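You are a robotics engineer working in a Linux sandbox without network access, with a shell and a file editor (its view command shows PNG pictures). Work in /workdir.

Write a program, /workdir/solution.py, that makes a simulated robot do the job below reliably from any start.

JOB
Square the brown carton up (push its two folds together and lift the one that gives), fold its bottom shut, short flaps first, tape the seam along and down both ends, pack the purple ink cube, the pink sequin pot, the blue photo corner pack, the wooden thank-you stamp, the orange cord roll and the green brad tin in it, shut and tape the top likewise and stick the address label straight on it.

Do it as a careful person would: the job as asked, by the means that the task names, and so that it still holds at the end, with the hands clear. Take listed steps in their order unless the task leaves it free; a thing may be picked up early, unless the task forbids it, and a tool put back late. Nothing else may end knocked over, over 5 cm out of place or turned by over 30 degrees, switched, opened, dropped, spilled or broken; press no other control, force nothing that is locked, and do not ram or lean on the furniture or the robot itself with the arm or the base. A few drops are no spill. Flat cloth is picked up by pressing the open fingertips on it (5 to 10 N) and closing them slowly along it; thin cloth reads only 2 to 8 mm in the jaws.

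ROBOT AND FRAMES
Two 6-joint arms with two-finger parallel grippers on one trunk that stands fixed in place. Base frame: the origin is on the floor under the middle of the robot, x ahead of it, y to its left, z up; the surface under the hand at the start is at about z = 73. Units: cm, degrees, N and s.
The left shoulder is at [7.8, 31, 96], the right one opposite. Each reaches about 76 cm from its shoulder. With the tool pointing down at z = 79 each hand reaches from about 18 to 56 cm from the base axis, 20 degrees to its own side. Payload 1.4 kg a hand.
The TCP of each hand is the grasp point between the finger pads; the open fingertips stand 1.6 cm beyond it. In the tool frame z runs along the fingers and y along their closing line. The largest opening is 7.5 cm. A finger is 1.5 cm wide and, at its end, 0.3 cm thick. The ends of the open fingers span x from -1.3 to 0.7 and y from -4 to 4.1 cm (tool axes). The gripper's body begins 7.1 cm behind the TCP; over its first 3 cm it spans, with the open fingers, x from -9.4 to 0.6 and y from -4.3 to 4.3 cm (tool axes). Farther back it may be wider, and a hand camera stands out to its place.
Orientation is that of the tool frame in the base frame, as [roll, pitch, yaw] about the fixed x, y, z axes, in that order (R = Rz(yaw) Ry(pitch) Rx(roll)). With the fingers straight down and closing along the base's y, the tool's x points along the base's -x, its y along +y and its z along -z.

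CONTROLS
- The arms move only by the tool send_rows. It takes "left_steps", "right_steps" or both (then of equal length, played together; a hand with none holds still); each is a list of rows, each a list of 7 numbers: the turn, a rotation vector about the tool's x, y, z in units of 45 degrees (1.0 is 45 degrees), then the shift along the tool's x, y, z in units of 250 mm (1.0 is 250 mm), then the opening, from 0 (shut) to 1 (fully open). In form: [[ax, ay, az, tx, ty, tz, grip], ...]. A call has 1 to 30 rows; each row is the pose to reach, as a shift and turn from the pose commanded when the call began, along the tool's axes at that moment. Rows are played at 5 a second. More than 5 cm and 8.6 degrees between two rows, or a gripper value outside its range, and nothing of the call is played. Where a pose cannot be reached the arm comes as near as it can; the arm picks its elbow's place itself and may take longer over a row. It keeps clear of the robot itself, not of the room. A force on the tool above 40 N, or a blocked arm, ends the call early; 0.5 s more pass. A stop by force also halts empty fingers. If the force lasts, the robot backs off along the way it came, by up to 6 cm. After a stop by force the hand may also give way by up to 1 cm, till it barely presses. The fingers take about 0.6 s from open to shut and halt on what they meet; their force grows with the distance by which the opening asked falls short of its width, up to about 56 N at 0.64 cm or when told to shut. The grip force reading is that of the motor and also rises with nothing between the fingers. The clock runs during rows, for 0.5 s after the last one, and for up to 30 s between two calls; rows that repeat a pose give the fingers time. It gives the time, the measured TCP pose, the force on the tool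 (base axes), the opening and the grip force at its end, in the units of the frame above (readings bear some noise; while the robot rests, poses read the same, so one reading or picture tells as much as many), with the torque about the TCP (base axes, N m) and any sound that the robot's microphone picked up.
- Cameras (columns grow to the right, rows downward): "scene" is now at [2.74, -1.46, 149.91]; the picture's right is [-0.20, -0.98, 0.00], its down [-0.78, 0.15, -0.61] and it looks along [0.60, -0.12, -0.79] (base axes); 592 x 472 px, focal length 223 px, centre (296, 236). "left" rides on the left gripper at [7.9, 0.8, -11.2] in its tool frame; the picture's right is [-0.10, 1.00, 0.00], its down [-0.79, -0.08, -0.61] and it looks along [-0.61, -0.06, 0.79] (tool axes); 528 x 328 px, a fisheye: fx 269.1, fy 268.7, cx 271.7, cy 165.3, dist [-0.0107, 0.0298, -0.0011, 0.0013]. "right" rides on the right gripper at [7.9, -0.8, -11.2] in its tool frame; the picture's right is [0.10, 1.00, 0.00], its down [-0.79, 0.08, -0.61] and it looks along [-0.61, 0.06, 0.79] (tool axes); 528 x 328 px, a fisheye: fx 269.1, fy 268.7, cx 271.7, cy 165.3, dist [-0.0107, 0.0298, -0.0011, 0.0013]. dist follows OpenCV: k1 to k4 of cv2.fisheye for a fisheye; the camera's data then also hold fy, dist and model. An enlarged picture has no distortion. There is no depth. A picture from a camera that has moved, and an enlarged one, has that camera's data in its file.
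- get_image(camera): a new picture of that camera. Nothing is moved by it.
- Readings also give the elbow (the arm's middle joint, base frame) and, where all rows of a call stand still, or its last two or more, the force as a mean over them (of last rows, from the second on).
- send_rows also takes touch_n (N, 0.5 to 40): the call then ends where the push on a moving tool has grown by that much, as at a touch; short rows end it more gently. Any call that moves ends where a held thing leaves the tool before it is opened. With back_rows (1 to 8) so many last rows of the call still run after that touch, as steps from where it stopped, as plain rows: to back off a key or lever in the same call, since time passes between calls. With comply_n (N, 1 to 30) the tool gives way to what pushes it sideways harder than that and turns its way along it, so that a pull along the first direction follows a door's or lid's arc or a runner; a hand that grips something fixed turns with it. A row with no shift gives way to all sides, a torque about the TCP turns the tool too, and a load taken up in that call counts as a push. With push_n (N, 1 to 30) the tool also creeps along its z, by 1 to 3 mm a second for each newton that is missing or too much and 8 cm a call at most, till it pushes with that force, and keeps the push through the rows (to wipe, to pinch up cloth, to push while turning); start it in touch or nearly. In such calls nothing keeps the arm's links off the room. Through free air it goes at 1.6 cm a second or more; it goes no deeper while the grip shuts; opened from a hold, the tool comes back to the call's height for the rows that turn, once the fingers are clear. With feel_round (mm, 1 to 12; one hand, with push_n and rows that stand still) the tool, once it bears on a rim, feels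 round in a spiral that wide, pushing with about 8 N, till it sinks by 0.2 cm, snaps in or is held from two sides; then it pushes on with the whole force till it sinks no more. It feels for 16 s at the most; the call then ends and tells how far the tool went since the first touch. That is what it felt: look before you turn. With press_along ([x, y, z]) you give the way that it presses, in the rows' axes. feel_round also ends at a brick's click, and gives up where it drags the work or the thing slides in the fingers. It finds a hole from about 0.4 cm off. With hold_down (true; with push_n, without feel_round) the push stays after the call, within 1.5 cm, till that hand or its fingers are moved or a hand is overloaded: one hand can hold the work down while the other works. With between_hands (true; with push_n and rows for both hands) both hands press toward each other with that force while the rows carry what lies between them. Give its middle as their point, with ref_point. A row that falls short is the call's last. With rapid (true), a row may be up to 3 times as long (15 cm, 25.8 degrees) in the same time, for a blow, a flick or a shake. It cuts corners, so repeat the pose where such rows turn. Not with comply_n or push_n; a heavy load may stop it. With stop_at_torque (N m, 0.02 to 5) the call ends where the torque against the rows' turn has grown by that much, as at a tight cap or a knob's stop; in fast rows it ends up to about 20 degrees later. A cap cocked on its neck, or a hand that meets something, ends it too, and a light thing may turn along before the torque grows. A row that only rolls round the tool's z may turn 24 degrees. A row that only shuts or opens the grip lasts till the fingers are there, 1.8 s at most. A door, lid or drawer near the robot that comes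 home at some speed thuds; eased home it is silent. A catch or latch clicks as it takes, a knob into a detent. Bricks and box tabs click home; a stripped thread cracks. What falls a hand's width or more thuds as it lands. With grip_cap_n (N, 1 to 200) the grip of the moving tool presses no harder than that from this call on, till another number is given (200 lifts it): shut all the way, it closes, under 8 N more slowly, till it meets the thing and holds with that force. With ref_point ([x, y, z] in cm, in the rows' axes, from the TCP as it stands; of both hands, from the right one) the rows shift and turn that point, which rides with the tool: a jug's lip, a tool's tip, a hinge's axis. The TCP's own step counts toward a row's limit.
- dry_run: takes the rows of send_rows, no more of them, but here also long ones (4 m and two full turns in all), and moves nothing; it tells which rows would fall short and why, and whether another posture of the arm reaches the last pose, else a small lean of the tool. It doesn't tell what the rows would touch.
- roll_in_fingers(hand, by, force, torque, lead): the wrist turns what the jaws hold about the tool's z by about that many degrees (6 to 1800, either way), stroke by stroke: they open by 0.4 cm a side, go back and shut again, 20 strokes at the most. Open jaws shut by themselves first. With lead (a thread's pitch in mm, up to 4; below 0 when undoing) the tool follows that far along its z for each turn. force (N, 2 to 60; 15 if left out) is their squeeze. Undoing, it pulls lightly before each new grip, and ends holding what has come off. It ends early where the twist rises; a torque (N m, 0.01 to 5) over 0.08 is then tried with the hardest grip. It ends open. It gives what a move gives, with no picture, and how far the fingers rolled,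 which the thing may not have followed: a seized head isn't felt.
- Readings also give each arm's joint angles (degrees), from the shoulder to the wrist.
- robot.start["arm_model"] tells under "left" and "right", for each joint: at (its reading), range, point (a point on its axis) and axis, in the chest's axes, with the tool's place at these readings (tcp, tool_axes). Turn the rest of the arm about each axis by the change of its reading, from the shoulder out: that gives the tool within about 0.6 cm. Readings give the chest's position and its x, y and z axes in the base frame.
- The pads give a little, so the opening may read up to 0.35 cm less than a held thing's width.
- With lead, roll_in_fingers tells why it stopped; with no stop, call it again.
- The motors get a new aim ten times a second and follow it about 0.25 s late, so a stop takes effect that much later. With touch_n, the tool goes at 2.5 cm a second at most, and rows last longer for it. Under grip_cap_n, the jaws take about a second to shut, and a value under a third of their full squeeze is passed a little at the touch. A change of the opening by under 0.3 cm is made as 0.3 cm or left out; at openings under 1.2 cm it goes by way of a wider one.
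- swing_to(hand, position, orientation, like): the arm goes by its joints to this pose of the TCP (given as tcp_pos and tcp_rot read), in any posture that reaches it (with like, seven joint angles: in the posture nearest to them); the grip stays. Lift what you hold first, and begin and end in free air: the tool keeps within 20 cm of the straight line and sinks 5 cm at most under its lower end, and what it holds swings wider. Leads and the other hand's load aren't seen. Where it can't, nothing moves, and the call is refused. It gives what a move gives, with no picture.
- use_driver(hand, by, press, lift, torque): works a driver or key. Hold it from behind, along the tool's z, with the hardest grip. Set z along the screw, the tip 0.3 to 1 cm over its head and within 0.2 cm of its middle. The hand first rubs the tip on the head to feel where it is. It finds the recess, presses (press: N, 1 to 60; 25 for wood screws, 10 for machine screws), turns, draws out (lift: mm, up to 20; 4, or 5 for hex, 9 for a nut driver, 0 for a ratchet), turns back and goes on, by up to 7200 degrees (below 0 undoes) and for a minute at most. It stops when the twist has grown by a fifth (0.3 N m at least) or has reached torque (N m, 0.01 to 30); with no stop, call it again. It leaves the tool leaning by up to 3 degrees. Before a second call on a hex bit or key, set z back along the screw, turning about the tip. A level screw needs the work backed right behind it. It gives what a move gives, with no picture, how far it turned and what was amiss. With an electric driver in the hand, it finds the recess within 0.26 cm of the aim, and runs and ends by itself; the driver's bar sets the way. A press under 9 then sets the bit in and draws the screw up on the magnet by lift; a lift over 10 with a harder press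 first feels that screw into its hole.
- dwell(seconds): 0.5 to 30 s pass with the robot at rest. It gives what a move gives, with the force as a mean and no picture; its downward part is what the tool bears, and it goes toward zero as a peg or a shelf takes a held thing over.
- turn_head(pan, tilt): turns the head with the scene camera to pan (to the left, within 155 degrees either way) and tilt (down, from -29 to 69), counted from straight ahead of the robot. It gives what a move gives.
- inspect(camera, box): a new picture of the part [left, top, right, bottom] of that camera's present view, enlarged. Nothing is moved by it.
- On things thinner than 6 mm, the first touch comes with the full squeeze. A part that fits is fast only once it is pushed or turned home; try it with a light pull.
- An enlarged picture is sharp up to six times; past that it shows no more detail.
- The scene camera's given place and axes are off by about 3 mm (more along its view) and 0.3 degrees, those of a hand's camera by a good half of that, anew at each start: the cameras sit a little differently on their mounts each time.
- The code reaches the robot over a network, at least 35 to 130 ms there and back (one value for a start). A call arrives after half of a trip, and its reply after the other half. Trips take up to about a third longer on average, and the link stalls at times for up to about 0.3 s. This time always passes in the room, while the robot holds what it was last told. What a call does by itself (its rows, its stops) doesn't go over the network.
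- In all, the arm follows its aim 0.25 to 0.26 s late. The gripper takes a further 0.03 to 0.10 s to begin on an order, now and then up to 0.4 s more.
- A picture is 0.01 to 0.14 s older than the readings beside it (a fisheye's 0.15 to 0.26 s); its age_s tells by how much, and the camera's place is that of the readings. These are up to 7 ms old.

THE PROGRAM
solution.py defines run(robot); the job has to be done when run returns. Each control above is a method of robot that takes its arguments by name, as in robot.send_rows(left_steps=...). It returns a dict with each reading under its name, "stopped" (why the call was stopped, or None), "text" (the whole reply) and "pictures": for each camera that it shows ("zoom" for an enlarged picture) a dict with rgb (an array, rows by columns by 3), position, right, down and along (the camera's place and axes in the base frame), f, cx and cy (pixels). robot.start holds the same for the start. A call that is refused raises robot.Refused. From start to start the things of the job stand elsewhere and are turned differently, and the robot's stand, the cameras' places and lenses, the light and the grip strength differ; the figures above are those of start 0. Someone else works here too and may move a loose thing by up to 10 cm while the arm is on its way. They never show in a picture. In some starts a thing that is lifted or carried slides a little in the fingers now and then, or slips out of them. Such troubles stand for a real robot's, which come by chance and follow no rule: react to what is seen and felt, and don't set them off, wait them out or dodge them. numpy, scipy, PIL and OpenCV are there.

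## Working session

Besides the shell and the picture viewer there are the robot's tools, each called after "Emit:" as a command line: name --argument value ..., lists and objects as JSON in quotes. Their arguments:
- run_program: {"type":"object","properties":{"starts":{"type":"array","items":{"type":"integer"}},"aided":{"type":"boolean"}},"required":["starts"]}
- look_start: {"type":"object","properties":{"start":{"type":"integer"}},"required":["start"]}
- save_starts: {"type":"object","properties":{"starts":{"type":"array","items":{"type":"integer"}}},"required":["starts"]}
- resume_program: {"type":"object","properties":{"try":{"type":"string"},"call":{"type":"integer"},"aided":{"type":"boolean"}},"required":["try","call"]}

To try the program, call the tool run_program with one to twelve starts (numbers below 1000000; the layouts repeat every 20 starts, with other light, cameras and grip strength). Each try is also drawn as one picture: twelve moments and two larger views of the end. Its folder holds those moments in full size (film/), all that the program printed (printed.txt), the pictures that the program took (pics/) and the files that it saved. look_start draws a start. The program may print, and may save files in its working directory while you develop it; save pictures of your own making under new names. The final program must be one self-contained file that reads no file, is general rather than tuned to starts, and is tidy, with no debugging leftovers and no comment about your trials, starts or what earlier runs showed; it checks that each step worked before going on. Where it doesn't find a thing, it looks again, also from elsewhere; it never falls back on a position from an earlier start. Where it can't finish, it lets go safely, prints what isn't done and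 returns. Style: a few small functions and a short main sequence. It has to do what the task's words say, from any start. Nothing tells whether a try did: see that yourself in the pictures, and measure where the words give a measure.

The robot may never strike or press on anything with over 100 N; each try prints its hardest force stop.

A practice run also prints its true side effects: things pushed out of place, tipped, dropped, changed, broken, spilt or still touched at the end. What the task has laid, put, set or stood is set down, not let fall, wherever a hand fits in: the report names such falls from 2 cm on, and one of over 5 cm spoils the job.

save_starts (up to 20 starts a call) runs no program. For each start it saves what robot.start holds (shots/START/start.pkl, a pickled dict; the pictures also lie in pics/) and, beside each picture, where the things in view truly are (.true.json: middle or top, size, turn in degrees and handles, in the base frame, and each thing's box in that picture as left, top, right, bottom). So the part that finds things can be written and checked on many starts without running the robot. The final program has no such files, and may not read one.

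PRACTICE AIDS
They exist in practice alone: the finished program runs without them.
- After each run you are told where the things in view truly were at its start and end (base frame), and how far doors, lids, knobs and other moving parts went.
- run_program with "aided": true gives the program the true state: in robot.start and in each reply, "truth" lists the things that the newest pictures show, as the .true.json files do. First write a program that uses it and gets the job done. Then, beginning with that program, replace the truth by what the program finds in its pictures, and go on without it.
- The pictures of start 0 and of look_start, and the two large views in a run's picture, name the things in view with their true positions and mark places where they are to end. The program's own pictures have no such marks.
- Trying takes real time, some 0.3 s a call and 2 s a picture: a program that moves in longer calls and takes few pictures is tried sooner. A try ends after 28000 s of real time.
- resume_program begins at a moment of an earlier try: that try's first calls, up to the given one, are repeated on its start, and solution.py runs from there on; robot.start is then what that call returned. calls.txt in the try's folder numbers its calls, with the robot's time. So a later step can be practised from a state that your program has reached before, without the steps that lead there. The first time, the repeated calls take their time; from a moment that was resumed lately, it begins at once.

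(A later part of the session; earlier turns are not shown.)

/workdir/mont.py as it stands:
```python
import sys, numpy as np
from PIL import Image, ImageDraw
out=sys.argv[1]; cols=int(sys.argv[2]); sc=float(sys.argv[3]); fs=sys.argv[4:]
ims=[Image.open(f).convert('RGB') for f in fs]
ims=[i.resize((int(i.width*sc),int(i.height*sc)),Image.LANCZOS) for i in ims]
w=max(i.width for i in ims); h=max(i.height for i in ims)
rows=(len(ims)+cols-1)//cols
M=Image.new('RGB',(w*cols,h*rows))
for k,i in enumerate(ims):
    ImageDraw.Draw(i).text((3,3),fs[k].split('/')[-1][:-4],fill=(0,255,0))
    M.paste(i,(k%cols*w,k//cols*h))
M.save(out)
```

```bash
cd /workdir; ls; cat base.py; cat dev.py
```

```text
base.py
col.py
dev.py
e1.py
e10.py
e11.py
e12.py
e13.py
e2.py
e3.py
e4.py
e5.py
e6.py
e7.py
e8.py
e9.py
fit.py
g.py
g2.py
g3.py
g4.py
g5.py
kin.py
lib0.py
mk.sh
mont.py
pics
runs
shots
solution.py
start0
top.py
import numpy as np, json
import cv2
from scipy.spatial.transform import Rotation as Rot
np.set_printoptions(precision=2, suppress=True, linewidth=160)
def Rm(rpy): return Rot.from_euler('xyz', rpy, degrees=True).as_matrix()
def rpy(R): return Rot.from_matrix(R).as_euler('xyz', degrees=True)
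def unit(v): v=np.asarray(v,float); return v/np.linalg.norm(v)
def rot(axis,deg): return Rot.from_rotvec(unit(axis)*np.radians(deg)).as_matrix()
def frame(z, x):
    z=unit(z); x=np.asarray(x,float); x=unit(x-z*(x@z)); return np.column_stack([x,np.cross(z,x),z])
LIM=np.array([[-148,173],[-88,118],[2,175],[-88,88],[2,178],[-118,118]],float)
def fk(hand,q,full=False):
    s=1 if hand=='right' else -1
    pts=[(6,-30*s,96),(8,-30*s,96),(8,-30*s,122.4),(32.5,-30*s,128.4),(39.9,-30*s,128.4),(43.43,-30*s,128.4)]
    axs=[(0,0,s),(0,1,0),(0,1,0),(0,1,0),(0,0,-s),(s,0,0)]
    q0=[0,0,90,0,90,0]
    R=np.eye(3); t=np.zeros(3); P=[]; A=[]
    for p,a,qq,z in zip(pts,axs,q,q0):
        p=np.array(p,float); P.append(R@p+t); A.append(R@np.array(a,float))
        Ri=rot(a,qq-z); t=R@(p-Ri@p)+t; R=R@Ri
    out=R@np.array([56.53,-30*s,124.0])+t, R@np.array([[0,0,1],[0,1,0],[-1,0,0.]])
    return out+(np.array(P),np.array(A)) if full else out
def ik(hand,p,R):
    """Joint angles (elbow up) and the margin to the nearest limit in degrees (negative: out of reach)."""
    s=1 if hand=='right' else -1
    w=np.asarray(p,float)+R@np.array([-4.4,0,-16.63])-np.array([6,-30*s,96])
    a1=np.arctan2(w[1],w[0])
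    Rl=rot((0,0,1),-np.degrees(a1))@R
    z=Rl[:,2]
    b=np.arcsin(np.clip(z[1],-1,1))
    pit=np.arctan2(-z[2],z[0])
    R5=rot((0,1,0),np.degrees(pit))@rot((0,0,1),np.degrees(b))
    M=R5.T@Rl@np.array([[0,0,1],[0,1,0],[-1,0,0.]]).T
    roll=np.degrees(np.arctan2(M[2,1],M[1,1]))
    r=np.hypot(w[0],w[1])-2-7.4*np.cos(pit); h=w[2]+7.4*np.sin(pit)
    L1,L2=26.4,np.hypot(24.5,6); d=np.hypot(r,h)
    c=(d*d+L1*L1-L2*L2)/(2*d*L1)
    if abs(c)>1: return None,-99
    el=np.arctan2(h,r)+np.arccos(c)
    q2=90-np.degrees(el)
    f=np.arctan2(h-L1*np.sin(el),r-L1*np.cos(el))
    q3=90+np.degrees(np.arctan2(6,24.5)-f)-q2
    q4=np.degrees(pit)-q2-(q3-90)
    q4=(q4+180)%360-180
    q=np.array([s*np.degrees(a1),q2,q3,q4,90-s*np.degrees(b),s*roll])
    return q,min((q-LIM[:,0]).min(),(LIM[:,1]-q).min())
class Bot:
    def __init__(s,robot):
        s.r=robot; s.last=robot.start; s.cmd={}; s.grip={}; s.n=0; s.log=[]
        for h in ('left','right'):
            s.cmd[h]=s.pose(h); s.grip[h]=min(1,s.last[h+'_opening']/7.5)
    def pose(s,h): return np.array(s.last[h+'_tcp_pos']), Rm(s.last[h+'_tcp_rot'])
    def call(s,name,**k):
        r=getattr(s.r,name)(**k); s.n+=1
        if 'left_tcp_pos' in r: s.last=r
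        return r
    def swing(s,h,p,R):
        q,m=ik(h,p,R)
        k={} if q is None else dict(like=[float(x) for x in (q[0],q[1],0,*q[2:])])
        r=s.call('swing_to',hand=h,position=[float(x) for x in p],orientation=[float(x) for x in rpy(R)],**k)
        s.cmd[h]=(np.array(p,float),R); return r
    def rows(s,paths,**k):
        n=max(len(v) for v in paths.values())
        full={h:[(*s.cmd[h],s.grip[h])]+list(v)+[v[-1]]*(n-len(v)) for h,v in paths.items()}
        paths={h:[] for h in full}
        for i in range(n):
            cut=max(len(s.line(h,*v[i+1],step=4.8,turn=8.4,start=v[i])) for h,v in full.items())
            for h,v in full.items(): paths[h]+=s.line(h,*v[i+1],step=4.8,turn=8.4,start=v[i],n=cut)
        n=max(len(v) for v in paths.values())
        for h,path in paths.items():
            m=[ik(h,p,R) for p,R,g in path]; j=int(np.argmin([x[1] for x in m]))
            if m[j][1]<1: print(f'[{s.n}] REACH',h,j,len(path),path[j][0],m[j])
        for i in range(0,n,30):
            a={}
            for h,path in paths.items():
                path=list(path)+[path[-1]]*(n-len(path))
                p0,R0=s.cmd[h]
                a[h+'_steps']=[[*map(float,Rot.from_matrix(R0.T@R).as_rotvec(degrees=True)/45),*map(float,R0.T@(p-p0)/25),float(g)] for p,R,g in path[i:i+30]]
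                e=path[i:i+30][-1]; s.cmd[h]=(np.array(e[0]),e[1]); s.grip[h]=e[2]
            r=s.call('send_rows',**a,**k)
            for h in paths:
                if not r['stopped']: s.log.append((h,s.cmd[h],r[h+'_joint angles'],r[h+'_contact_force'],r[h+'_torque']))
            if r['stopped']:
                print('STOPPED',r['stopped'])
                for h in paths: s.cmd[h]=s.pose(h)
                break
        return r
    def line(s,h,p=None,R=None,g=None,step=3,turn=7,start=None,n=1):
        p0,R0,g0=start or (*s.cmd[h],s.grip[h])
        p=p0 if p is None else np.array(p,float); R=R0 if R is None else R; g=g0 if g is None else g
        rv=Rot.from_matrix(R0.T@R).as_rotvec()
        n=int(max(n,np.ceil(np.linalg.norm(p-p0)/step),np.ceil(np.degrees(np.linalg.norm(rv))/turn)))
        return [(p0+(p-p0)*t,R0@Rot.from_rotvec(rv*t).as_matrix(),g) for t in np.arange(1,n+1)/n]
    def move(s,h,p=None,R=None,g=None,step=3,turn=7,n=1,**k):
        return s.rows({h:s.line(h,p,R,g,step,turn,n=n)},**k)
    def show(s,tag='',*hands):
        L=s.last
        for h in (hands or ('left','right')):
            p,R=s.pose(h); pc,Rc=s.cmd[h]
            print(f'[{s.n}] {tag} t={L["time_s"]} {h[0]} p={p} err={p-pc} rerr={Rot.from_matrix(R@Rc.T).as_rotvec(degrees=True)} F={L[h+"_contact_force"]} T={L[h+"_torque"]} o={L[h+"_opening"]} gf={L[h+"_grip_force"]}')
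    def pic(s,cam='scene'):
        return s.call('get_image',camera=cam)['pictures'][cam]
    def zoom(s,P,half,view,cam='scene'):
        u,v=project(view,P); H,W=view['rgb'].shape[:2]
        hw=half*W/H
        u=min(max(u,hw),W-hw); v=min(max(v,half),H-half)
        return s.call('inspect',camera=cam,box=[int(u-hw),int(v-half),int(u+hw),int(v+half)])['pictures']['zoom']
def project(c,P):
    d=np.asarray(P,float)-c['position']; x,y,z=d@c['right'],d@c['down'],d@c['along']
    if c.get('model')=='fisheye':
        r=np.hypot(x,y)+1e-9; t=np.arctan2(r,z); k=c['dist']
        t=t*(1+k[0]*t**2+k[1]*t**4+k[2]*t**6+k[3]*t**8)
        return np.stack([c['cx']+c['f']*t*x/r,c['cy']+c['fy']*t*y/r],-1)
    return np.stack([c['cx']+c['f']*x/z,c['cy']+c.get('fy',c['f'])*y/z],-1)
def ray(c,uv):
    uv=np.asarray(uv,float); x=(uv[...,0]-c['cx'])/c['f']; y=(uv[...,1]-c['cy'])/c.get('fy',c['f']); z=np.ones_like(x)
    if c.get('model')=='fisheye':
        td=np.hypot(x,y)+1e-9; t=td.copy(); k=c['dist']
        for _ in range(8): t=td/(1+k[0]*t**2+k[1]*t**4+k[2]*t**6+k[3]*t**8)
        x,y,z=x/td*np.sin(t),y/td*np.sin(t),np.cos(t)
    d=x[...,None]*c['right']+y[...,None]*c['down']+z[...,None]*c['along']
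    return d/np.linalg.norm(d,axis=-1,keepdims=True)
def onz(c,uv,z):
    d=ray(c,uv); return c['position']+d*((z-c['position'][2])/d[...,2])[...,None]
def loadpic(f):
    c=json.load(open(f[:-4]+'.json'))
    c={k:(np.array(v) if isinstance(v,list) else v) for k,v in c.items()}
    c['rgb']=cv2.imread(f)[...,::-1].copy(); return c
CAM={'left':np.array([7.9,.8,-11.2]),'right':np.array([7.9,-.8,-11.2])}
def aim(h,eye,target,up):
    """Tool pose that puts the hand camera at eye, looking at target; up = the picture's up."""
    s=1 if h=='right' else -1
    al=unit([-.61,.06*s,.79]); ri=unit([.10*s,1,0]); C=np.column_stack([ri,np.cross(al,ri),al])
    a=unit(np.array(target,float)-eye); d=-np.array(up,float); d=unit(d-a*(d@a))
    R=np.column_stack([np.cross(d,a),d,a])@C.T
    R=Rot.from_matrix(R).as_matrix()
    return np.array(eye,float)-R@CAM[h],R

STIFF=np.array([250,250,250,12.5,12.5,10.])
def loaded(hand,p,R,force,at=(0,0,0)):
    """The pose to command so that the soft arm stays at (p,R) while its point `at` (tool axes) pushes with force."""
    q,m=ik(hand,p,R)
    if q is None: return p,R
    _,_,P,A=fk(hand,q,True)
    tau=np.cross(A,(p+R@np.array(at,float)-P)/100)@np.array(force,float)
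    return fk(hand,np.clip(q+np.degrees(tau/STIFF),LIM[:,0]+.5,LIM[:,1]-.5))
from base import *
DOWN=Rm([180,0,180])
def truth(b,r=None):
    return {t['name']:t for t in ((r or b.last).get('truth') or [])}
def state(b,tag='',r=None):
    T=truth(b,r); s=[]
    for k,t in T.items():
        if 'carton' in k:
            n=''.join(w[0] for w in k.split()[2:]) or 'C'
            if n=='i': s.append(f"in{t['top']},{t['yaw']}")
            elif 'now' in t: s.append(f"{n}={t['now']:.0f}")
            else: s.append(f"C{t['centre']} yaw{t['yaw']} tilt{t['tilt']}")
        elif 'gun' in k or 'tape' in k: s.append(f"{k}{t.get('centre')} yaw{t.get('yaw')} tilt{t.get('tilt')}")
    print(f'[{b.n}]',tag,' '.join(s))
def snap(b,P,half=70,tag=''):
    if getattr(b,'view',None) is None: b.view=b.pic()
    z=b.zoom(P,half*b.view['f']/250,b.view); state(b,tag); return z
TIP=np.array([-.3,0,1.6])
def natural(h,p,pitch,side=0,roll=0):
    """tool leaning forward by pitch in the arm's plane, sideways (to the left) by side, rolled about its z."""
    az=np.degrees(np.arctan2(p[1]-(30 if h=='left' else -30),p[0]-6))
    return rot((0,0,1),az)@rot((0,1,0),-pitch)@rot((1,0,0),side)@DOWN@rot((0,0,1),roll)
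def carton_frame(b):
    t=truth(b)['brown carton inside']; C=rot((0,0,1),t['yaw']+90); O=np.array(t['top'])+C@[4.5,0,0]; O[2]=73
    return C,(lambda *p: O+C@np.array(p,float))
import os,re
def variant(): return int(re.findall(r'start(\d+)',os.getcwd())[-1])//20
def lw(b):
    T=truth(b)
    if 'brown carton left wall' in T: return T['brown carton left wall']['now']
    if 'brown carton right wall' in T: return T['brown carton right wall']['now']
    return 180-T['brown carton back wall']['now']
ROLLER=np.array([14.1,-5,2.85])
def gunR(move,gamma):
    """gun frame for travel along `move` on a level top; gamma: x_g from straight down toward the travel"""
    m=unit(move); g=np.radians(gamma); dn=np.array([0,0,-1.])
    x=dn*np.cos(g)+m*np.sin(g); y=dn*np.sin(g)-m*np.cos(g)
    return np.column_stack([x,y,np.cross(x,y)])
def extra(r):
    return [l for l in r['text'].split('\n') if not re.match(r'(time_s|left|right|chest|head pan|truth|\s*$|\s*[\[{])',l)]
```

```bash
cd /workdir; cat col.py; cat e13.py; cat e10.py; cat mk.sh
```

```text
from base import *
def ikv(hand,p,R):
    """Vectorised inverse kinematics: joint angles, margin to the limits (deg) and arm spheres."""
    s=1 if hand=='right' else -1
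    base=np.array([6,-30*s,96.])
    W=p+R@np.array([-4.4,0,-16.63]); w=W-base
    a1=np.arctan2(w[...,1],w[...,0]); o=np.zeros_like(a1)
    er=np.stack([np.cos(a1),np.sin(a1),o],-1); et=np.stack([-np.sin(a1),np.cos(a1),o],-1); ez=np.array([0,0,1.])
    dot=lambda a,b:(a*b).sum(-1)
    z=R[...,2]
    b=np.arcsin(np.clip(dot(z,et),-1,1)); pit=np.arctan2(-z[...,2],dot(z,er))
    n5=np.sin(pit)[...,None]*er+np.cos(pit)[...,None]*ez
    roll=np.arctan2(dot(R[...,1],n5),-dot(R[...,0],n5))
    r=np.hypot(w[...,0],w[...,1])-2-7.4*np.cos(pit); h=w[...,2]+7.4*np.sin(pit)
    L1,L2=26.4,25.224; d=np.hypot(r,h)
    el=np.arctan2(h,r)+np.arccos(np.clip((d*d+L1*L1-L2*L2)/(2*d*L1),-1,1))
    f=np.arctan2(h-L1*np.sin(el),r-L1*np.cos(el))
    q2=90-np.degrees(el); q3=103.76-np.degrees(f)-q2
    q=np.stack([s*np.degrees(a1),q2,q3,(np.degrees(pit)-q2-q3+270)%360-180,90-s*np.degrees(b),s*np.degrees(roll)],-1)
    m=np.minimum(np.minimum(q-LIM[:,0],LIM[:,1]-q).min(-1),(51.2-d)*10)
    S=base+2*er; J=S+r[...,None]*er+h[...,None]*ez; E=S+L1*(np.cos(el)[...,None]*er+np.sin(el)[...,None]*ez)
    E2=E+5*(np.cos(f+1.33)[...,None]*er+np.sin(f+1.33)[...,None]*ez)
    pts=np.stack([W,W+5.5*n5,J,(J+W+5*n5)/2,J*.75+E2*.25,(J+E2)/2,J*.25+E2*.75,(E+E2)/2,E*.7+S*.3,E*.35+S*.65],-2)
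    return q,m,pts
ARM_R=np.array([3.3,4.2,4.5,4,4,4.2,4.5,6,4.5,4.5])
def hand_spheres(g):
    h=g*3.75; S=[(-4.4,0,-10,3.1),(-4.4,0,-13,3.1),(-8.2,0,-9.3,1.7),(8,0,-11.7,2),(4.5,0,-11.7,.7),(1,0,-11.7,.7)]
    S+=[(x,y,-7,1.3) for x in (-8.4,-4.4,-.6) for y in (-3.1,0,3.1)]
    for s in (1,-1):
        S+=[(x,s*(h+1.3),-5.8,1.3) for x in (-8.3,-4.4,-.7)]+[(-4.6,s*(h+.8),-3.6,.9),(-.4,s*(h+.9),-3.3,.9),(-2.6,s*(h+.5),-1.5,.6),(-.1,s*(h+.5),-1.5,.6)]
    return np.array(S)
def body(hand,p,R,g):
    q,m,pts=ikv(hand,p,R); S=hand_spheres(g)
    return m,np.concatenate([p[...,None,:]+np.einsum('...ij,kj->...ki',R,S[:,:3]),pts],-2),np.concatenate([S[:,3],ARM_R])
def box(c,R,half): return (np.array(c,float),np.array(R),np.array(half,float))
def gap(pts,rad,b):
    d=np.abs((pts-b[0])@b[1])-b[2]
    return (np.linalg.norm(np.maximum(d,0),axis=-1)+np.minimum(d.max(-1),0)-rad).min(-1)
TABLE=box((50,0,63),np.eye(3),(100,100,10))
def gun_boxes(c,yaw):
    R=rot((0,0,1),yaw); o=np.array([c[0],c[1],73.])
    return [box(o+R@[3.7,.85,2.9],R@rot((0,0,1),a),(5.4,2.3,2.9)) for a in (0,45,90,135)]+[box(o+R@[-8.9,-1.7,2.9],R,(6.5,1.2,1.7)),box(o+R@[12,-2.5,2.8],R@rot((0,0,1),-55),(4.5,1.5,2.8))]
def world(T):
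    O={'table':[TABLE]}
    if 'address label' in T:
        t=T['address label']; R=rot((0,0,1),t['yaw']+90); c=np.array(t['centre'])
        O['feeder']=[box(c+R@[2.6,0,-3.8],R,(5.9,6,3.8)),box(c,R,(5.7,3.8,.1))]
    O['items']=[box(T[k]['centre'],rot((0,0,1),T[k]['yaw']),np.array(T[k]['size'])/2) for k in T if k.split()[0] in ('purple','pink','blue','wooden','orange','green')]
    if 'teal tape gun' in T: O['gun']=gun_boxes(T['teal tape gun']['centre'],T['teal tape gun']['yaw'])
    return O
def report(hand,path,O):
    p=np.array([x[0] for x in path]); R=np.array([x[1] for x in path]); m,pts,rad=body(hand,p,R,max(x[2] for x in path))
    return f'{hand} margin {m.min():.0f} '+' '.join(f'{k}:{min(gap(pts,rad,b).min() for b in v):.1f}' for k,v in O.items() if v)
def best(hand,tips,Rs,g,obst,cost=0,offset=(-.3,0,1.6),want=1.5):
    """tips (n,3); Rs (k,n or 1,3,3) candidates; returns the index of the best."""
    Rs=np.broadcast_to(Rs,(len(Rs),len(tips),3,3)); p=np.array(tips)-Rs@np.array(offset)
    m,pts,rad=body(hand,p,Rs,g); m=m.min(-1)
    c=np.min([gap(pts,rad,b).min(-1) for b in obst],0)
    sc=cost+np.maximum(0,12-m)*3+np.maximum(0,3-m)*100+np.maximum(0,want-c)*40+np.maximum(0,.3-c)*200
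    i=int(np.argmin(sc)); return i,m[i],c[i]
def grid(hand,p,pitch=range(-20,81,10),side=range(-60,61,10),roll=range(-105,106,15)):
    az=np.degrees(np.arctan2(p[1]-(30 if hand=='left' else -30),p[0]-6))
    A=np.array([(a,b,c) for a in pitch for b in side for c in roll],float)
    return rot((0,0,1),az)@Rot.from_euler('YX',A[:,:2]*[-1,1],degrees=True).as_matrix()@Rm([180,0,180])@Rot.from_euler('z',A[:,2],degrees=True).as_matrix()
def angle(a,b): return np.degrees(np.arccos(np.clip((a*np.array(b)).sum(-1),-1,1)))
def jpath(hand,a,b,g,speed=1.0):
    qa=ikv(hand,*a)[0]; qb=ikv(hand,*b)[0]
    t=np.linspace(0,1,25); P=[fk(hand,qa+(qb-qa)*s) for s in t]
    d=max(max(np.linalg.norm(P[i+1][0]-P[i][0])/4.2,np.degrees(Rot.from_matrix(P[i][1].T@P[i+1][1]).magnitude())/7.5) for i in range(24))*24
    n=int(np.ceil(d/speed))+1
    return [(*fk(hand,qa+(qb-qa)*s),g) for s in np.arange(1,n)/n]+[(b[0],b[1],g)]
def raised(hand,p,R,z):
    """the pose lifted to height z, leaning forward as far as the wrist needs."""
    p2=np.array([p[0],p[1],max(p[2],z)]); az=np.arctan2(p[1]-(30 if hand=='left' else -30),p[0]-6)
    ax=np.array([np.sin(az),-np.cos(az),0]); m0=min(4,ikv(hand,p,R)[1])
    for a in range(0,80,4):
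        R2=rot(ax,a)@R
        if ikv(hand,p2,R2)[1]>=m0-.01: break
    return p2,R2
def route(b,hand,p,R,g,z,last=2.0):
    p=np.array(p,float); a=raised(hand,*b.cmd[hand],z); e=raised(hand,p,R,z)
    return b.line(hand,*a,step=4)+jpath(hand,a,e,g)+b.line(hand,p,R,g,step=last,start=(*e,g))
PARK={'right':fk('right',[-65,-20,110,70,90,0]),'left':fk('left',[-15,-35,125,80,90,0])}
from dev import *
from col import *
def settle(b,h,press=.15):
    for i in range(8):
        p=b.cmd[h][0]; b.move(h,p-[0,0,.4])
        if b.last[h+'_contact_force'][2]>3.5 and b.pose(h)[0][2]>p[2]-.2: break
    p=b.cmd[h][0].copy(); p[2]=b.pose(h)[0][2]-press; b.move(h,p); return p
def run(robot):
    b=Bot(robot)
    b.rows({h:jpath(h,b.cmd[h],PARK[h],1) for h in PARK})
    b.pic(); T=truth(b); T.update(truth(b,robot.start)); O=world(T)
    RLs=None
    for k,w in enumerate((1.1,.8,.55,.3,0)):
        C,W=carton_frame(b)
        RL=C@rot((1,0,0),-35)@DOWN; RR=C@rot((1,0,0),6)@DOWN
        pl=W(-3,11.7,1)-RL@(TIP+[0,-w/2,0]); pr=W(-3,-27.3,1)-RR@TIP
        if k==0: b.rows({'left':route(b,'left',pl,RL,w/7.5,90),'right':route(b,'right',pr,RR,0,85)})
        else: b.rows({'left':b.line('left',pl,RL,w/7.5,n=4),'right':b.line('right',pr,RR)})
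        pl=settle(b,'left',.25); pr=settle(b,'right',-.1)
        def at(t,push): 
            return (pr+C@[0,38.5-(38.5-push)*np.cos(np.radians(t)),(38.5-push)*np.sin(np.radians(t))+.012*max(0,push-2)**2],RR,0)
        out=f'w {w} o {b.last["left_opening"]} zl {(pl+RL@(TIP+[0,w/2,0]))[2]:.2f} zr {(pr+RR@TIP)[2]:.2f}'
        b.rows({'right':[at(0,x) for x in (1,2,3,4)]+[at(t,4) for t in (1,2,3,4,5,6)]})
        for x in (5,6,7,8,9):
            b.rows({'right':[at(6,x)]}); out+=f' {np.linalg.norm(b.last["right_contact_force"]):.0f}N/{lw(b)}/{truth(b)["brown carton inside"]["top"][2]}'
            if lw(b)>5: break
        p,R=b.pose('left'); out+=f' ltip {C.T@(p+R@TIP-W(0,0,0))} {b.last["left_contact_force"]}'
        b.pic('left'); b.pic()
        b.rows({'right':[at(5,5),at(4,3),at(3,2),at(2,1),at(1,-1)]})
        b.rows({'left':b.line('left',pl+[0,0,1])})
        print(out,'rest',lw(b))
from dev import *
from col import *
def drag(b,C,W,O2,yaw2):
    """slide the flat carton; hand presses on the back wall"""
    grab=np.array([-1,-7.5,1.1]); C2=rot((0,0,1),yaw2)
    R=C@DOWN; p=W(*grab)-R@TIP
    b.rows({'right':route(b,'right',p+[0,0,1],R,1,85)})
    b.move('right',p-[0,0,.7],step=.6); (lambda *a:0)('press')
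    R2=C2@DOWN
    b.move('right',O2+C2@grab-R2@TIP-[0,0,.7],R2,step=1,turn=3); (lambda *a:0)('drag'); pass
    b.move('right',b.cmd['right'][0]+[0,0,5])
def run(robot):
    b=Bot(robot)
    b.rows({h:jpath(h,b.cmd[h],PARK[h],1) for h in PARK})
    b.pic(); pass; T=truth(b); T.update(truth(b,robot.start)); O=world(T)
    C,W=carton_frame(b)
    drag(b,C,W,np.array([36,-15,73.]),0); pass
    C,W=carton_frame(b)
    obst=O['feeder']+O['items']+O['gun']
    sq=box(W(0,0,8),C,(12.5,11,7))
    tl=W(-1,11.5,.2); Rs=grid('left',tl)
    i,m,c=best('left',[tl],Rs[:,None],0,obst+[TABLE,sq],angle(Rs[:,:,1],C@[0,.75,-.66])+angle(Rs[:,:,2],C@[0,-.66,-.75]),want=.8); RL=Rs[i]; (lambda *a:0)('L',m,c,RL[:,2],RL[:,1])
    tr=W(-1,-27,.2); Rs=grid('right',tr)
    i,m,c=best('right',[tr,W(-1,-11,14),W(-1,-6,13)],Rs[:,None],0,obst+[TABLE],angle(Rs[:,:,1],C@[0,.97,.26])+angle(Rs[:,:,2],C@[0,.26,-.97]),want=.8); RR=Rs[i]; (lambda *a:0)('R',m,c,RR[:,2],RR[:,1])
    tip=TIP
    pl=tl-RL@tip; pr=tr-RR@tip
    (lambda *a:0)(report('left',[(pl,RL,0)],O),report('right',[(pr,RR,0)],O))
    b.rows({'left':route(b,'left',pl+[0,0,1],RL,0,90),'right':route(b,'right',pr+[0,0,1],RR,0,85)})
    for i in range(2):
        b.rows({'left':b.line('left',pl-[0,0,.3*i]),'right':b.line('right',pr-[0,0,.3*i])}); (lambda *a:0)('down')
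    V=W(0,-7,5)
    snap(b,V,80)
    b.move('right',pr+[0,0,.1])
    b.move('right',pr+C@[0,2.2,.1],step=.5); (lambda *a:0)('push'); pass
    def rep(tag):
        out=f'{tag} lw {lw(b)} tilt {truth(b)["brown carton"]["tilt"]}'
        for h in ('right','left'):
            p,R=b.pose(h); F=np.array(b.last[h+'_contact_force']); z=C.T@R[:,2]
            out+=f' | {h[0]} tip {C.T@(p+R@TIP-W(0,0,0))} lean {np.degrees(np.arctan2(z[1],-z[2])):.0f} F {(C.T@F).round(0)}'
        t=truth(b)["brown carton"]; print(out,'c',(C.T@(np.array(t['centre'])-W(0,0,0))).round(1))
    A=lambda a:(W(-1,-10.4-14.4*np.cos(np.radians(a)),.3+14.0*np.sin(np.radians(a)))-RR@tip,RR,0)
    b.rows({'right':[A(a) for a in range(4,57,4)]}); rep(56)
    for a in range(60,91,4):
        b.rows({'right':[A(a)]})
        if lw(b)>50: break
    def F(): return (C.T@np.array(b.last['right_contact_force'])).round(1)
    def B(a,out=0):
        R=C@rot((1,0,0),20)@DOWN; a=np.radians(a)
        return (W(0,-11-15*np.cos(a)-.4*np.sin(a)-.5-out,15*np.sin(a)-.6)-R@tip,R,0)
    def release():
        m=lw(b); f=F(); p,R=b.cmd['right']
        b.move('right',p+C@[0,-5,0],step=2.5); a1=lw(b)
        b.move('right',p+C@[0,-16,0],step=3.5); a2=lw(b)
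        b.call('dwell',seconds=10); print('max',m,f,'released',a1,a2,'after 10 s',lw(b))
    release()
    for top,hold in ((80,0),(92,0),(92,20),(92,0),(105,0)):
        C,W=carton_frame(b); a=lw(b)
        b.move('right',*B(a,3)); b.move('right',*B(a),step=1)
        b.rows({'right':[B(x,-.6) for x in np.linspace(a,top,20)[1:]]})
        if hold: b.call('dwell',seconds=hold)
        release()
#!/bin/bash
# usage: mk.sh file... -> concatenates into solution.py
cat "$@" | grep -v '^from base import\|^from dev\|^from col' > /workdir/solution.py
```

View /workdir/start0/pics/000_scene.png

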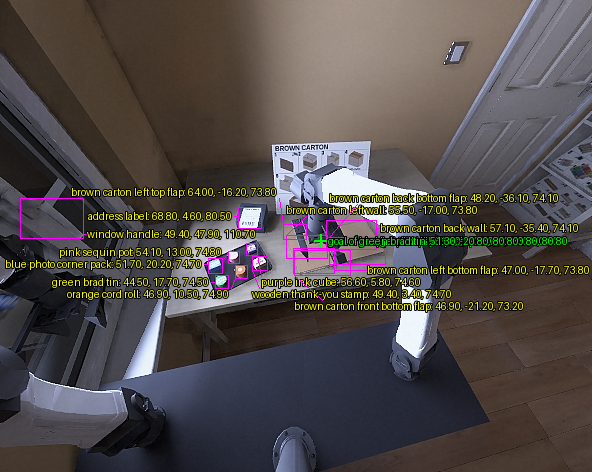

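```bash
cd /workdir; ls runs | tail -30; python3 - <<'E'
import json
t=json.load(open('shots/0/pics/000_scene.true.json'))
for x in t['things']: print(x)
print([k for k in t])
E
```

```text
006_start0
006_start1
006_start2
006_start3
006_start4
006_start5
006_start6
006_start7
006_start8
006_start9
007_start8
008_start8
009_start2
010_start1
011_start11
012_start1
013_start1
014_start1
015_start1
016_start1
017_start1
017_start21
017_start41
018_start1
019_start1
020_start1
021_start1
022_start1
023_start1
024_start1
{'name': 'brown carton', 'centre': [55.8, -20.5, 73.2], 'size': [22.0, 10.1, 0.4], 'yaw': -85.0, 'tilt': 0, 'foot_top_z': [73.0, 73.3]}
{'name': 'purple ink cube', 'centre': [56.6, 5.8, 74.6], 'size': [3.4, 3.4, 2.4], 'yaw': 105.0, 'tilt': 0, 'foot_top_z': [73.4, 75.8], 'box': [246, 243, 257, 255]}
{'name': 'brown carton inside', 'top': [51.3, -20.8, 80.8], 'size': [20.8, 13.8], 'yaw': -85.0}
{'name': 'pink sequin pot', 'centre': [54.1, 13.0, 74.8], 'size': [4.0, 4.0, 2.8], 'yaw': 110.0, 'tilt': 0, 'foot_top_z': [73.4, 76.2], 'box': [228, 251, 239, 263]}
{'name': 'blue photo corner pack', 'centre': [51.7, 20.2, 74.7], 'size': [4.4, 3.4, 2.6], 'yaw': 106.0, 'tilt': 0, 'foot_top_z': [73.4, 76.0], 'box': [208, 258, 222, 273]}
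{'name': 'wooden thank-you stamp', 'centre': [49.4, 3.4, 74.7], 'size': [4.6, 3.4, 2.6], 'yaw': 111.0, 'tilt': 0, 'foot_top_z': [73.4, 76.0], 'box': [252, 256, 267, 270]}
{'name': 'orange cord roll', 'centre': [46.9, 10.5, 74.9], 'size': [4.0, 3.9, 3.0], 'yaw': 107.0, 'tilt': 0, 'foot_top_z': [73.4, 76.4], 'box': [235, 265, 247, 278]}
{'name': 'green brad tin', 'centre': [44.5, 17.7, 74.5], 'size': [4.2, 4.2, 2.2], 'yaw': 112.0, 'tilt': 0, 'foot_top_z': [73.4, 75.6], 'box': [215, 275, 228, 288]}
{'name': 'address label', 'centre': [68.8, 4.6, 80.5], 'size': [7.6, 11.4, 0.0], 'yaw': -105.0, 'tilt': 0, 'foot_top_z': [80.4, 80.6], 'box': [238, 207, 261, 228]}
{'name': 'brown carton left bottom flap', 'centre': [47.0, -17.7, 73.8], 'handles': [[44.3, -20.3, 73.9]], 'moves': 'turns', 'axis': [0.08, -1.0, 0.03], 'pivot': [50.8, -17.4, 73.8], 'now': 0.0, 'shut_open': [90.0, 0.0], 'box': [293, 248, 334, 273]}
{'name': 'brown carton front bottom flap', 'centre': [46.9, -21.2, 73.2], 'handles': [[43.7, -17.9, 73.2]], 'moves': 'turns', 'axis': [-0.08, 1.0, 0.0], 'pivot': [50.7, -20.9, 73.2], 'now': 0.0, 'shut_open': [90.0, 0.0], 'box': [294, 250, 350, 275]}
{'name': 'window handle', 'centre': [49.4, 47.9, 110.7], 'handles': [[49.4, 47.1, 106.8]], 'moves': 'turns', 'axis': [0.0, -1.0, 0.0], 'pivot': [49.4, 51.3, 114.8], 'now': 0.0, 'shut_open': [0.0, 90.0], 'box': [20, 198, 83, 238]}
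{'name': 'brown carton left wall', 'centre': [55.5, -17.0, 73.8], 'moves': 'turns', 'axis': [-1.0, -0.08, 0.0], 'pivot': [56.1, -24.4, 73.9], 'now': 2.0, 'shut_open': [90.0, 0.0], 'box': [286, 235, 327, 258]}
{'name': 'brown carton back bottom flap', 'centre': [48.2, -36.1, 74.1], 'handles': [[45.5, -39.9, 74.1]], 'moves': 'turns', 'axis': [0.08, -1.0, 0.0], 'pivot': [52.0, -35.8, 74.1], 'now': 0.0, 'shut_open': [90.0, 0.0], 'box': [329, 237, 385, 264]}
{'name': 'brown carton left top flap', 'centre': [64.0, -16.2, 73.8], 'handles': [[66.9, -16.0, 73.8]], 'moves': 'turns', 'axis': [-0.08, 1.0, -0.03], 'pivot': [60.2, -16.6, 73.8], 'now': 0.0, 'shut_open': [90.0, 0.0], 'box': [283, 224, 306, 239]}
{'name': 'brown carton back wall', 'centre': [57.1, -35.4, 74.1], 'moves': 'turns', 'axis': [-1.0, -0.08, 0.0], 'pivot': [58.0, -46.4, 73.9], 'now': 178.0, 'shut_open': [90.0, 0.0], 'box': [326, 220, 376, 249]}
['time_s', 'things']
```

```bash
cd /workdir; ls runs runs/001*/pics runs/002*/pics runs/003*/pics | head -120; cat e12.py; cat g5.py; cat g3.py
```

```text
runs:
002_start1
003_start10
004_start10
005_start16
006_start0
006_start1
006_start2
006_start3
006_start4
006_start5
006_start6
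006_start7
006_start8
006_start9
007_start8
008_start8
009_start2
010_start1
011_start11
012_start1
013_start1
014_start1
015_start1
016_start1
017_start1
017_start21
017_start41
018_start1
019_start1
020_start1
021_start1
022_start1
023_start1
024_start1

runs/002_start1/pics:
000_left.json
000_left.png
000_right.json
000_right.png
000_scene.json
000_scene.png

runs/003_start10/pics:
000_left.json
000_left.png
000_right.json
000_right.png
000_scene.json
000_scene.png
from dev import *
from col import *
def run(robot):
    b=Bot(robot)
    b.rows({h:jpath(h,b.cmd[h],PARK[h],1) for h in PARK})
    b.call('turn_head',pan=-30,tilt=55)
    b.pic(); T=truth(b); t=T['teal tape gun']; G=rot((0,0,1),t['yaw']); g0=np.array([*t['centre'][:2],73])
    Rg=rot((0,1,0),-18)@DOWN@rot((0,0,1),180); pg=np.array([-6,-1.7,2.8])
    R=rot((0,0,1),17)@G@Rg; p=g0+G@pg
    b.rows({'right':route(b,'right',p-R[:,2]*6,R,.7,88)})
    b.move('right',p,step=1.5)
    b.move('right',g=0,n=5)
    b.move('right',p+[0,0,10],step=2)
    def pose(c,Gw,F=(0,0,0)):
        p,R=c+Gw@(pg-ROLLER),Gw@Rg
        p1,R1=loaded('right',p,R,(0,0,4.2),Rg.T@([1.5,0,2.5]-pg)); p2,R2=loaded('right',p,R,F,Rg.T@(ROLLER-pg))
        return p1+p2-p,R1@R.T@R2
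    def roller():
        p,R=b.pose('right'); return p+R@Rg.T@(ROLLER-pg)
    def rep(tag):
        t=truth(b).get('brown carton back wall',{})
        print(tag,'roller',roller(),'F',b.last['right_contact_force'],t.get('centre'),extra(b.last))
    def look():
        v=b.pic('left'); b.zoom(roller()+[0,-3,1],75,v,'left')
    mv=(0,1,0); Gw=gunR(mv,-10); c=np.array([42,-34,75.55])
    L=aim('left',np.array([26,4,90.]),c+[0,10,6],(0,0,-1)); print(ik('left',*L),L[0])
    b.rows({'right':route(b,'right',*pose(c+[0,0,4],Gw),0,98),'left':route(b,'left',*L,1,95)}); rep('above')
    b.move('right',*pose(c,Gw),step=1); rep(0); look()
    b.move('right',*pose(c,Gw,(0,0,-6)),step=1); rep('press'); look()
    for x in (3,6,10):
        b.move('right',*pose(c+[0,x,0],Gw,(0,0,-6)),step=1); rep(f'x{x}')
    look()
    b.move('right',*pose(c+[0,12,1.5],Gw),step=1); rep('up')
    b.move('right',*pose(c+[0,15,4],Gw),step=1); rep('up'); look()
    for g in (10,30,45,60,75):
        b.move('right',*pose(c+[0,15,4+max(0,g-40)*.12],gunR(mv,g)),step=2); rep(g)
        if g in(30,60,75): look()
    b.move('right',*pose(c+[0,15,12],gunR(mv,40)),step=2); rep('away'); look()
    print(list(truth(b)))
from col import *
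import itertools
def cone(hand,c,beta,cam):
    s=1 if hand=='right' else -1; c,beta=np.radians([c,beta])
    d=np.array([np.cos(beta),0,-np.sin(beta)]); z=s*np.cos(c)*np.array([0,1,0])+np.sin(c)*d
    return frame(z,cam*np.array([0,s,0]))
for xw,yw in itertools.product((36,45),(-21,-16)):
  for hand in ('right','left'):
    s=1 if hand=='right' else -1; res=[]
    for c,b0,cam,yaw in itertools.product((25,30,35,40,45,50),range(-10,51,10),(1,-1),(0,)):
        m=99;cl=99
        for h0,h1 in ((9,12.5),(12.5,7.9),(9,6.5)):
            t=np.linspace(0,1,7); z=73+h0+(h1-h0)*t+5*np.sin(np.pi*t)
            R=np.array([cone(hand,c,b0+90*x,cam) for x in t]); p=np.stack([xw+0*z,yw-s*11.4+0*z,z],-1)-R@[-.3,0,1.6]
            mm,pts,rad=body(hand,p,R,.75); m=min(m,mm.min())
            obs=[TABLE,box((xw,yw,90),np.eye(3),(13,10.4,20)),box((xw+5,20,73),np.eye(3),(16,20,3.6)),box((xw+17,12,73),np.eye(3),(10,9,8))]
            cl=min(cl,*[gap(pts,rad,o).min() for o in obs])
        res.append((min(m,20)+10*min(cl,1.2),c,b0,cam,round(m),round(cl,1)))
    print(xw,yw,hand,[x[1:] for x in sorted(res,reverse=True)[:4]])
from col import *
DOWN=Rm([180,0,180]); ROLLER=np.array([14.1,-5,2.85])
def gunR(move,gamma):
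    m=unit(move); g=np.radians(gamma); dn=np.array([0,0,-1.])
    x=dn*np.cos(g)+m*np.sin(g); y=dn*np.sin(g)-m*np.cos(g)
    return np.column_stack([x,y,np.cross(x,y)])
pg=np.array([-5.5,-1.7,2.8])
res=[]
for flip in (0,1):
  for tilt in range(-40,51,10):
    if flip and tilt>39: tilt=39
    Rg=rot((0,1,0),-tilt)@DOWN@rot((0,0,1),180*flip)
    for az in range(0,360,15):
      m=np.array([np.cos(np.radians(az)),np.sin(np.radians(az)),0])
      cs=np.array([(x,y,0) for x in (35,40,45,50,55) for y in (-30,-25,-20,-15,-10)],float)
      out=[]
      for H in (11,18.3):
        def M(s,z,g):
            G=gunR(m,g); return ikv('right',cs+m*s+[0,0,73+z]+G@(pg-ROLLER),np.broadcast_to(G@Rg,(len(cs),3,3)))[1]
        a=np.max([np.minimum(M(-12.6,H-6,g),M(-12,H+1,g)) for g in (0,15,30)],0)
        t=np.max([M(0,H+1,g) for g in (-60,-45,-30,-15,0,15,30)],0)
        f=np.minimum(np.minimum(M(12,H+1,-55),M(12.6,H-6,-55)),M(12.6,H-6,-25))
        out.append(np.minimum(np.minimum(a,t),f))
      res.append((flip,tilt,az,np.array(out).reshape(2,5,5)))
for flip in (0,1):
    r=sorted([x for x in res if x[0]==flip],key=lambda x:-x[3].max(-1).min(0)[1:].min())[:8]
    for x in r: print(x[:3],'by x: top',x[3][0].max(-1).round(0),'y',x[3][0].argmax(-1)*5-30,'bottom',x[3][1].max(-1).round(0),x[3][1].argmax(-1)*5-30)ls: cannot access 'runs/001*/pics': No such file or directory
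```

```bash
cd /workdir; ls pics runs/004_start10/pics runs/005_start16/pics runs/006_start0/pics; ls -la pics
```

```text
pics:
all0.png
all1.png
m.png
m2.png

runs/004_start10/pics:
000_left.json
000_left.png
000_right.json
000_right.png
000_scene.json
000_scene.png
003_scene.json
003_scene.png
004_zoom.json
004_zoom.png
005_zoom.json
005_zoom.png
006_zoom.json
006_zoom.png
007_zoom.json
007_zoom.png
008_zoom.json
008_zoom.png
009_zoom.json
009_zoom.png
010_zoom.json
010_zoom.png
011_zoom.json
011_zoom.png
012_zoom.json
012_zoom.png

runs/005_start16/pics:
000_left.json
000_left.png
000_right.json
000_right.png
000_scene.json
000_scene.png
004_scene.json
004_scene.png
005_zoom.json
005_zoom.png
006_zoom.json
006_zoom.png
007_zoom.json
007_zoom.png
011_right.json
011_right.png
012_zoom.json
012_zoom.png
019_right.json
019_right.png
020_zoom.json
020_zoom.png
025_right.json
025_right.png
026_zoom.json
026_zoom.png
031_right.json
031_right.png
032_zoom.json
032_zoom.png
036_right.json
036_right.png
037_zoom.json
037_zoom.png

runs/006_start0/pics:
000_left.json
000_left.png
000_right.json
000_right.png
000_scene.json
000_scene.png
004_scene.json
004_scene.png
005_zoom.json
005_zoom.png
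006_zoom.json
006_zoom.png
007_zoom.json
007_zoom.png
008_zoom.json
008_zoom.png
total 7568
drwxr-xr-x 2 agent agent    4096 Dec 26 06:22 .
drwxr-xr-x 6 agent agent    4096 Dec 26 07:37 ..
-rw-r--r-- 1 agent agent 1829136 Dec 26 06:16 all0.png
-rw-r--r-- 1 agent agent 1892328 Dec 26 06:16 all1.png
-rw-r--r-- 1 agent agent 2469319 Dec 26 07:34 m.png
-rw-r--r-- 1 agent agent 1548187 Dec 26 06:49 m2.png
```

```bash
cd /workdir; python3 mont.py pics/m.png 3 0.6 runs/004_start10/pics/00[4-9]_zoom.png runs/004_start10/pics/01[0-2]_zoom.png; python3 -c "
from PIL import Image; print(Image.open('pics/m.png').size)"
```

```text
(1065, 849)
```

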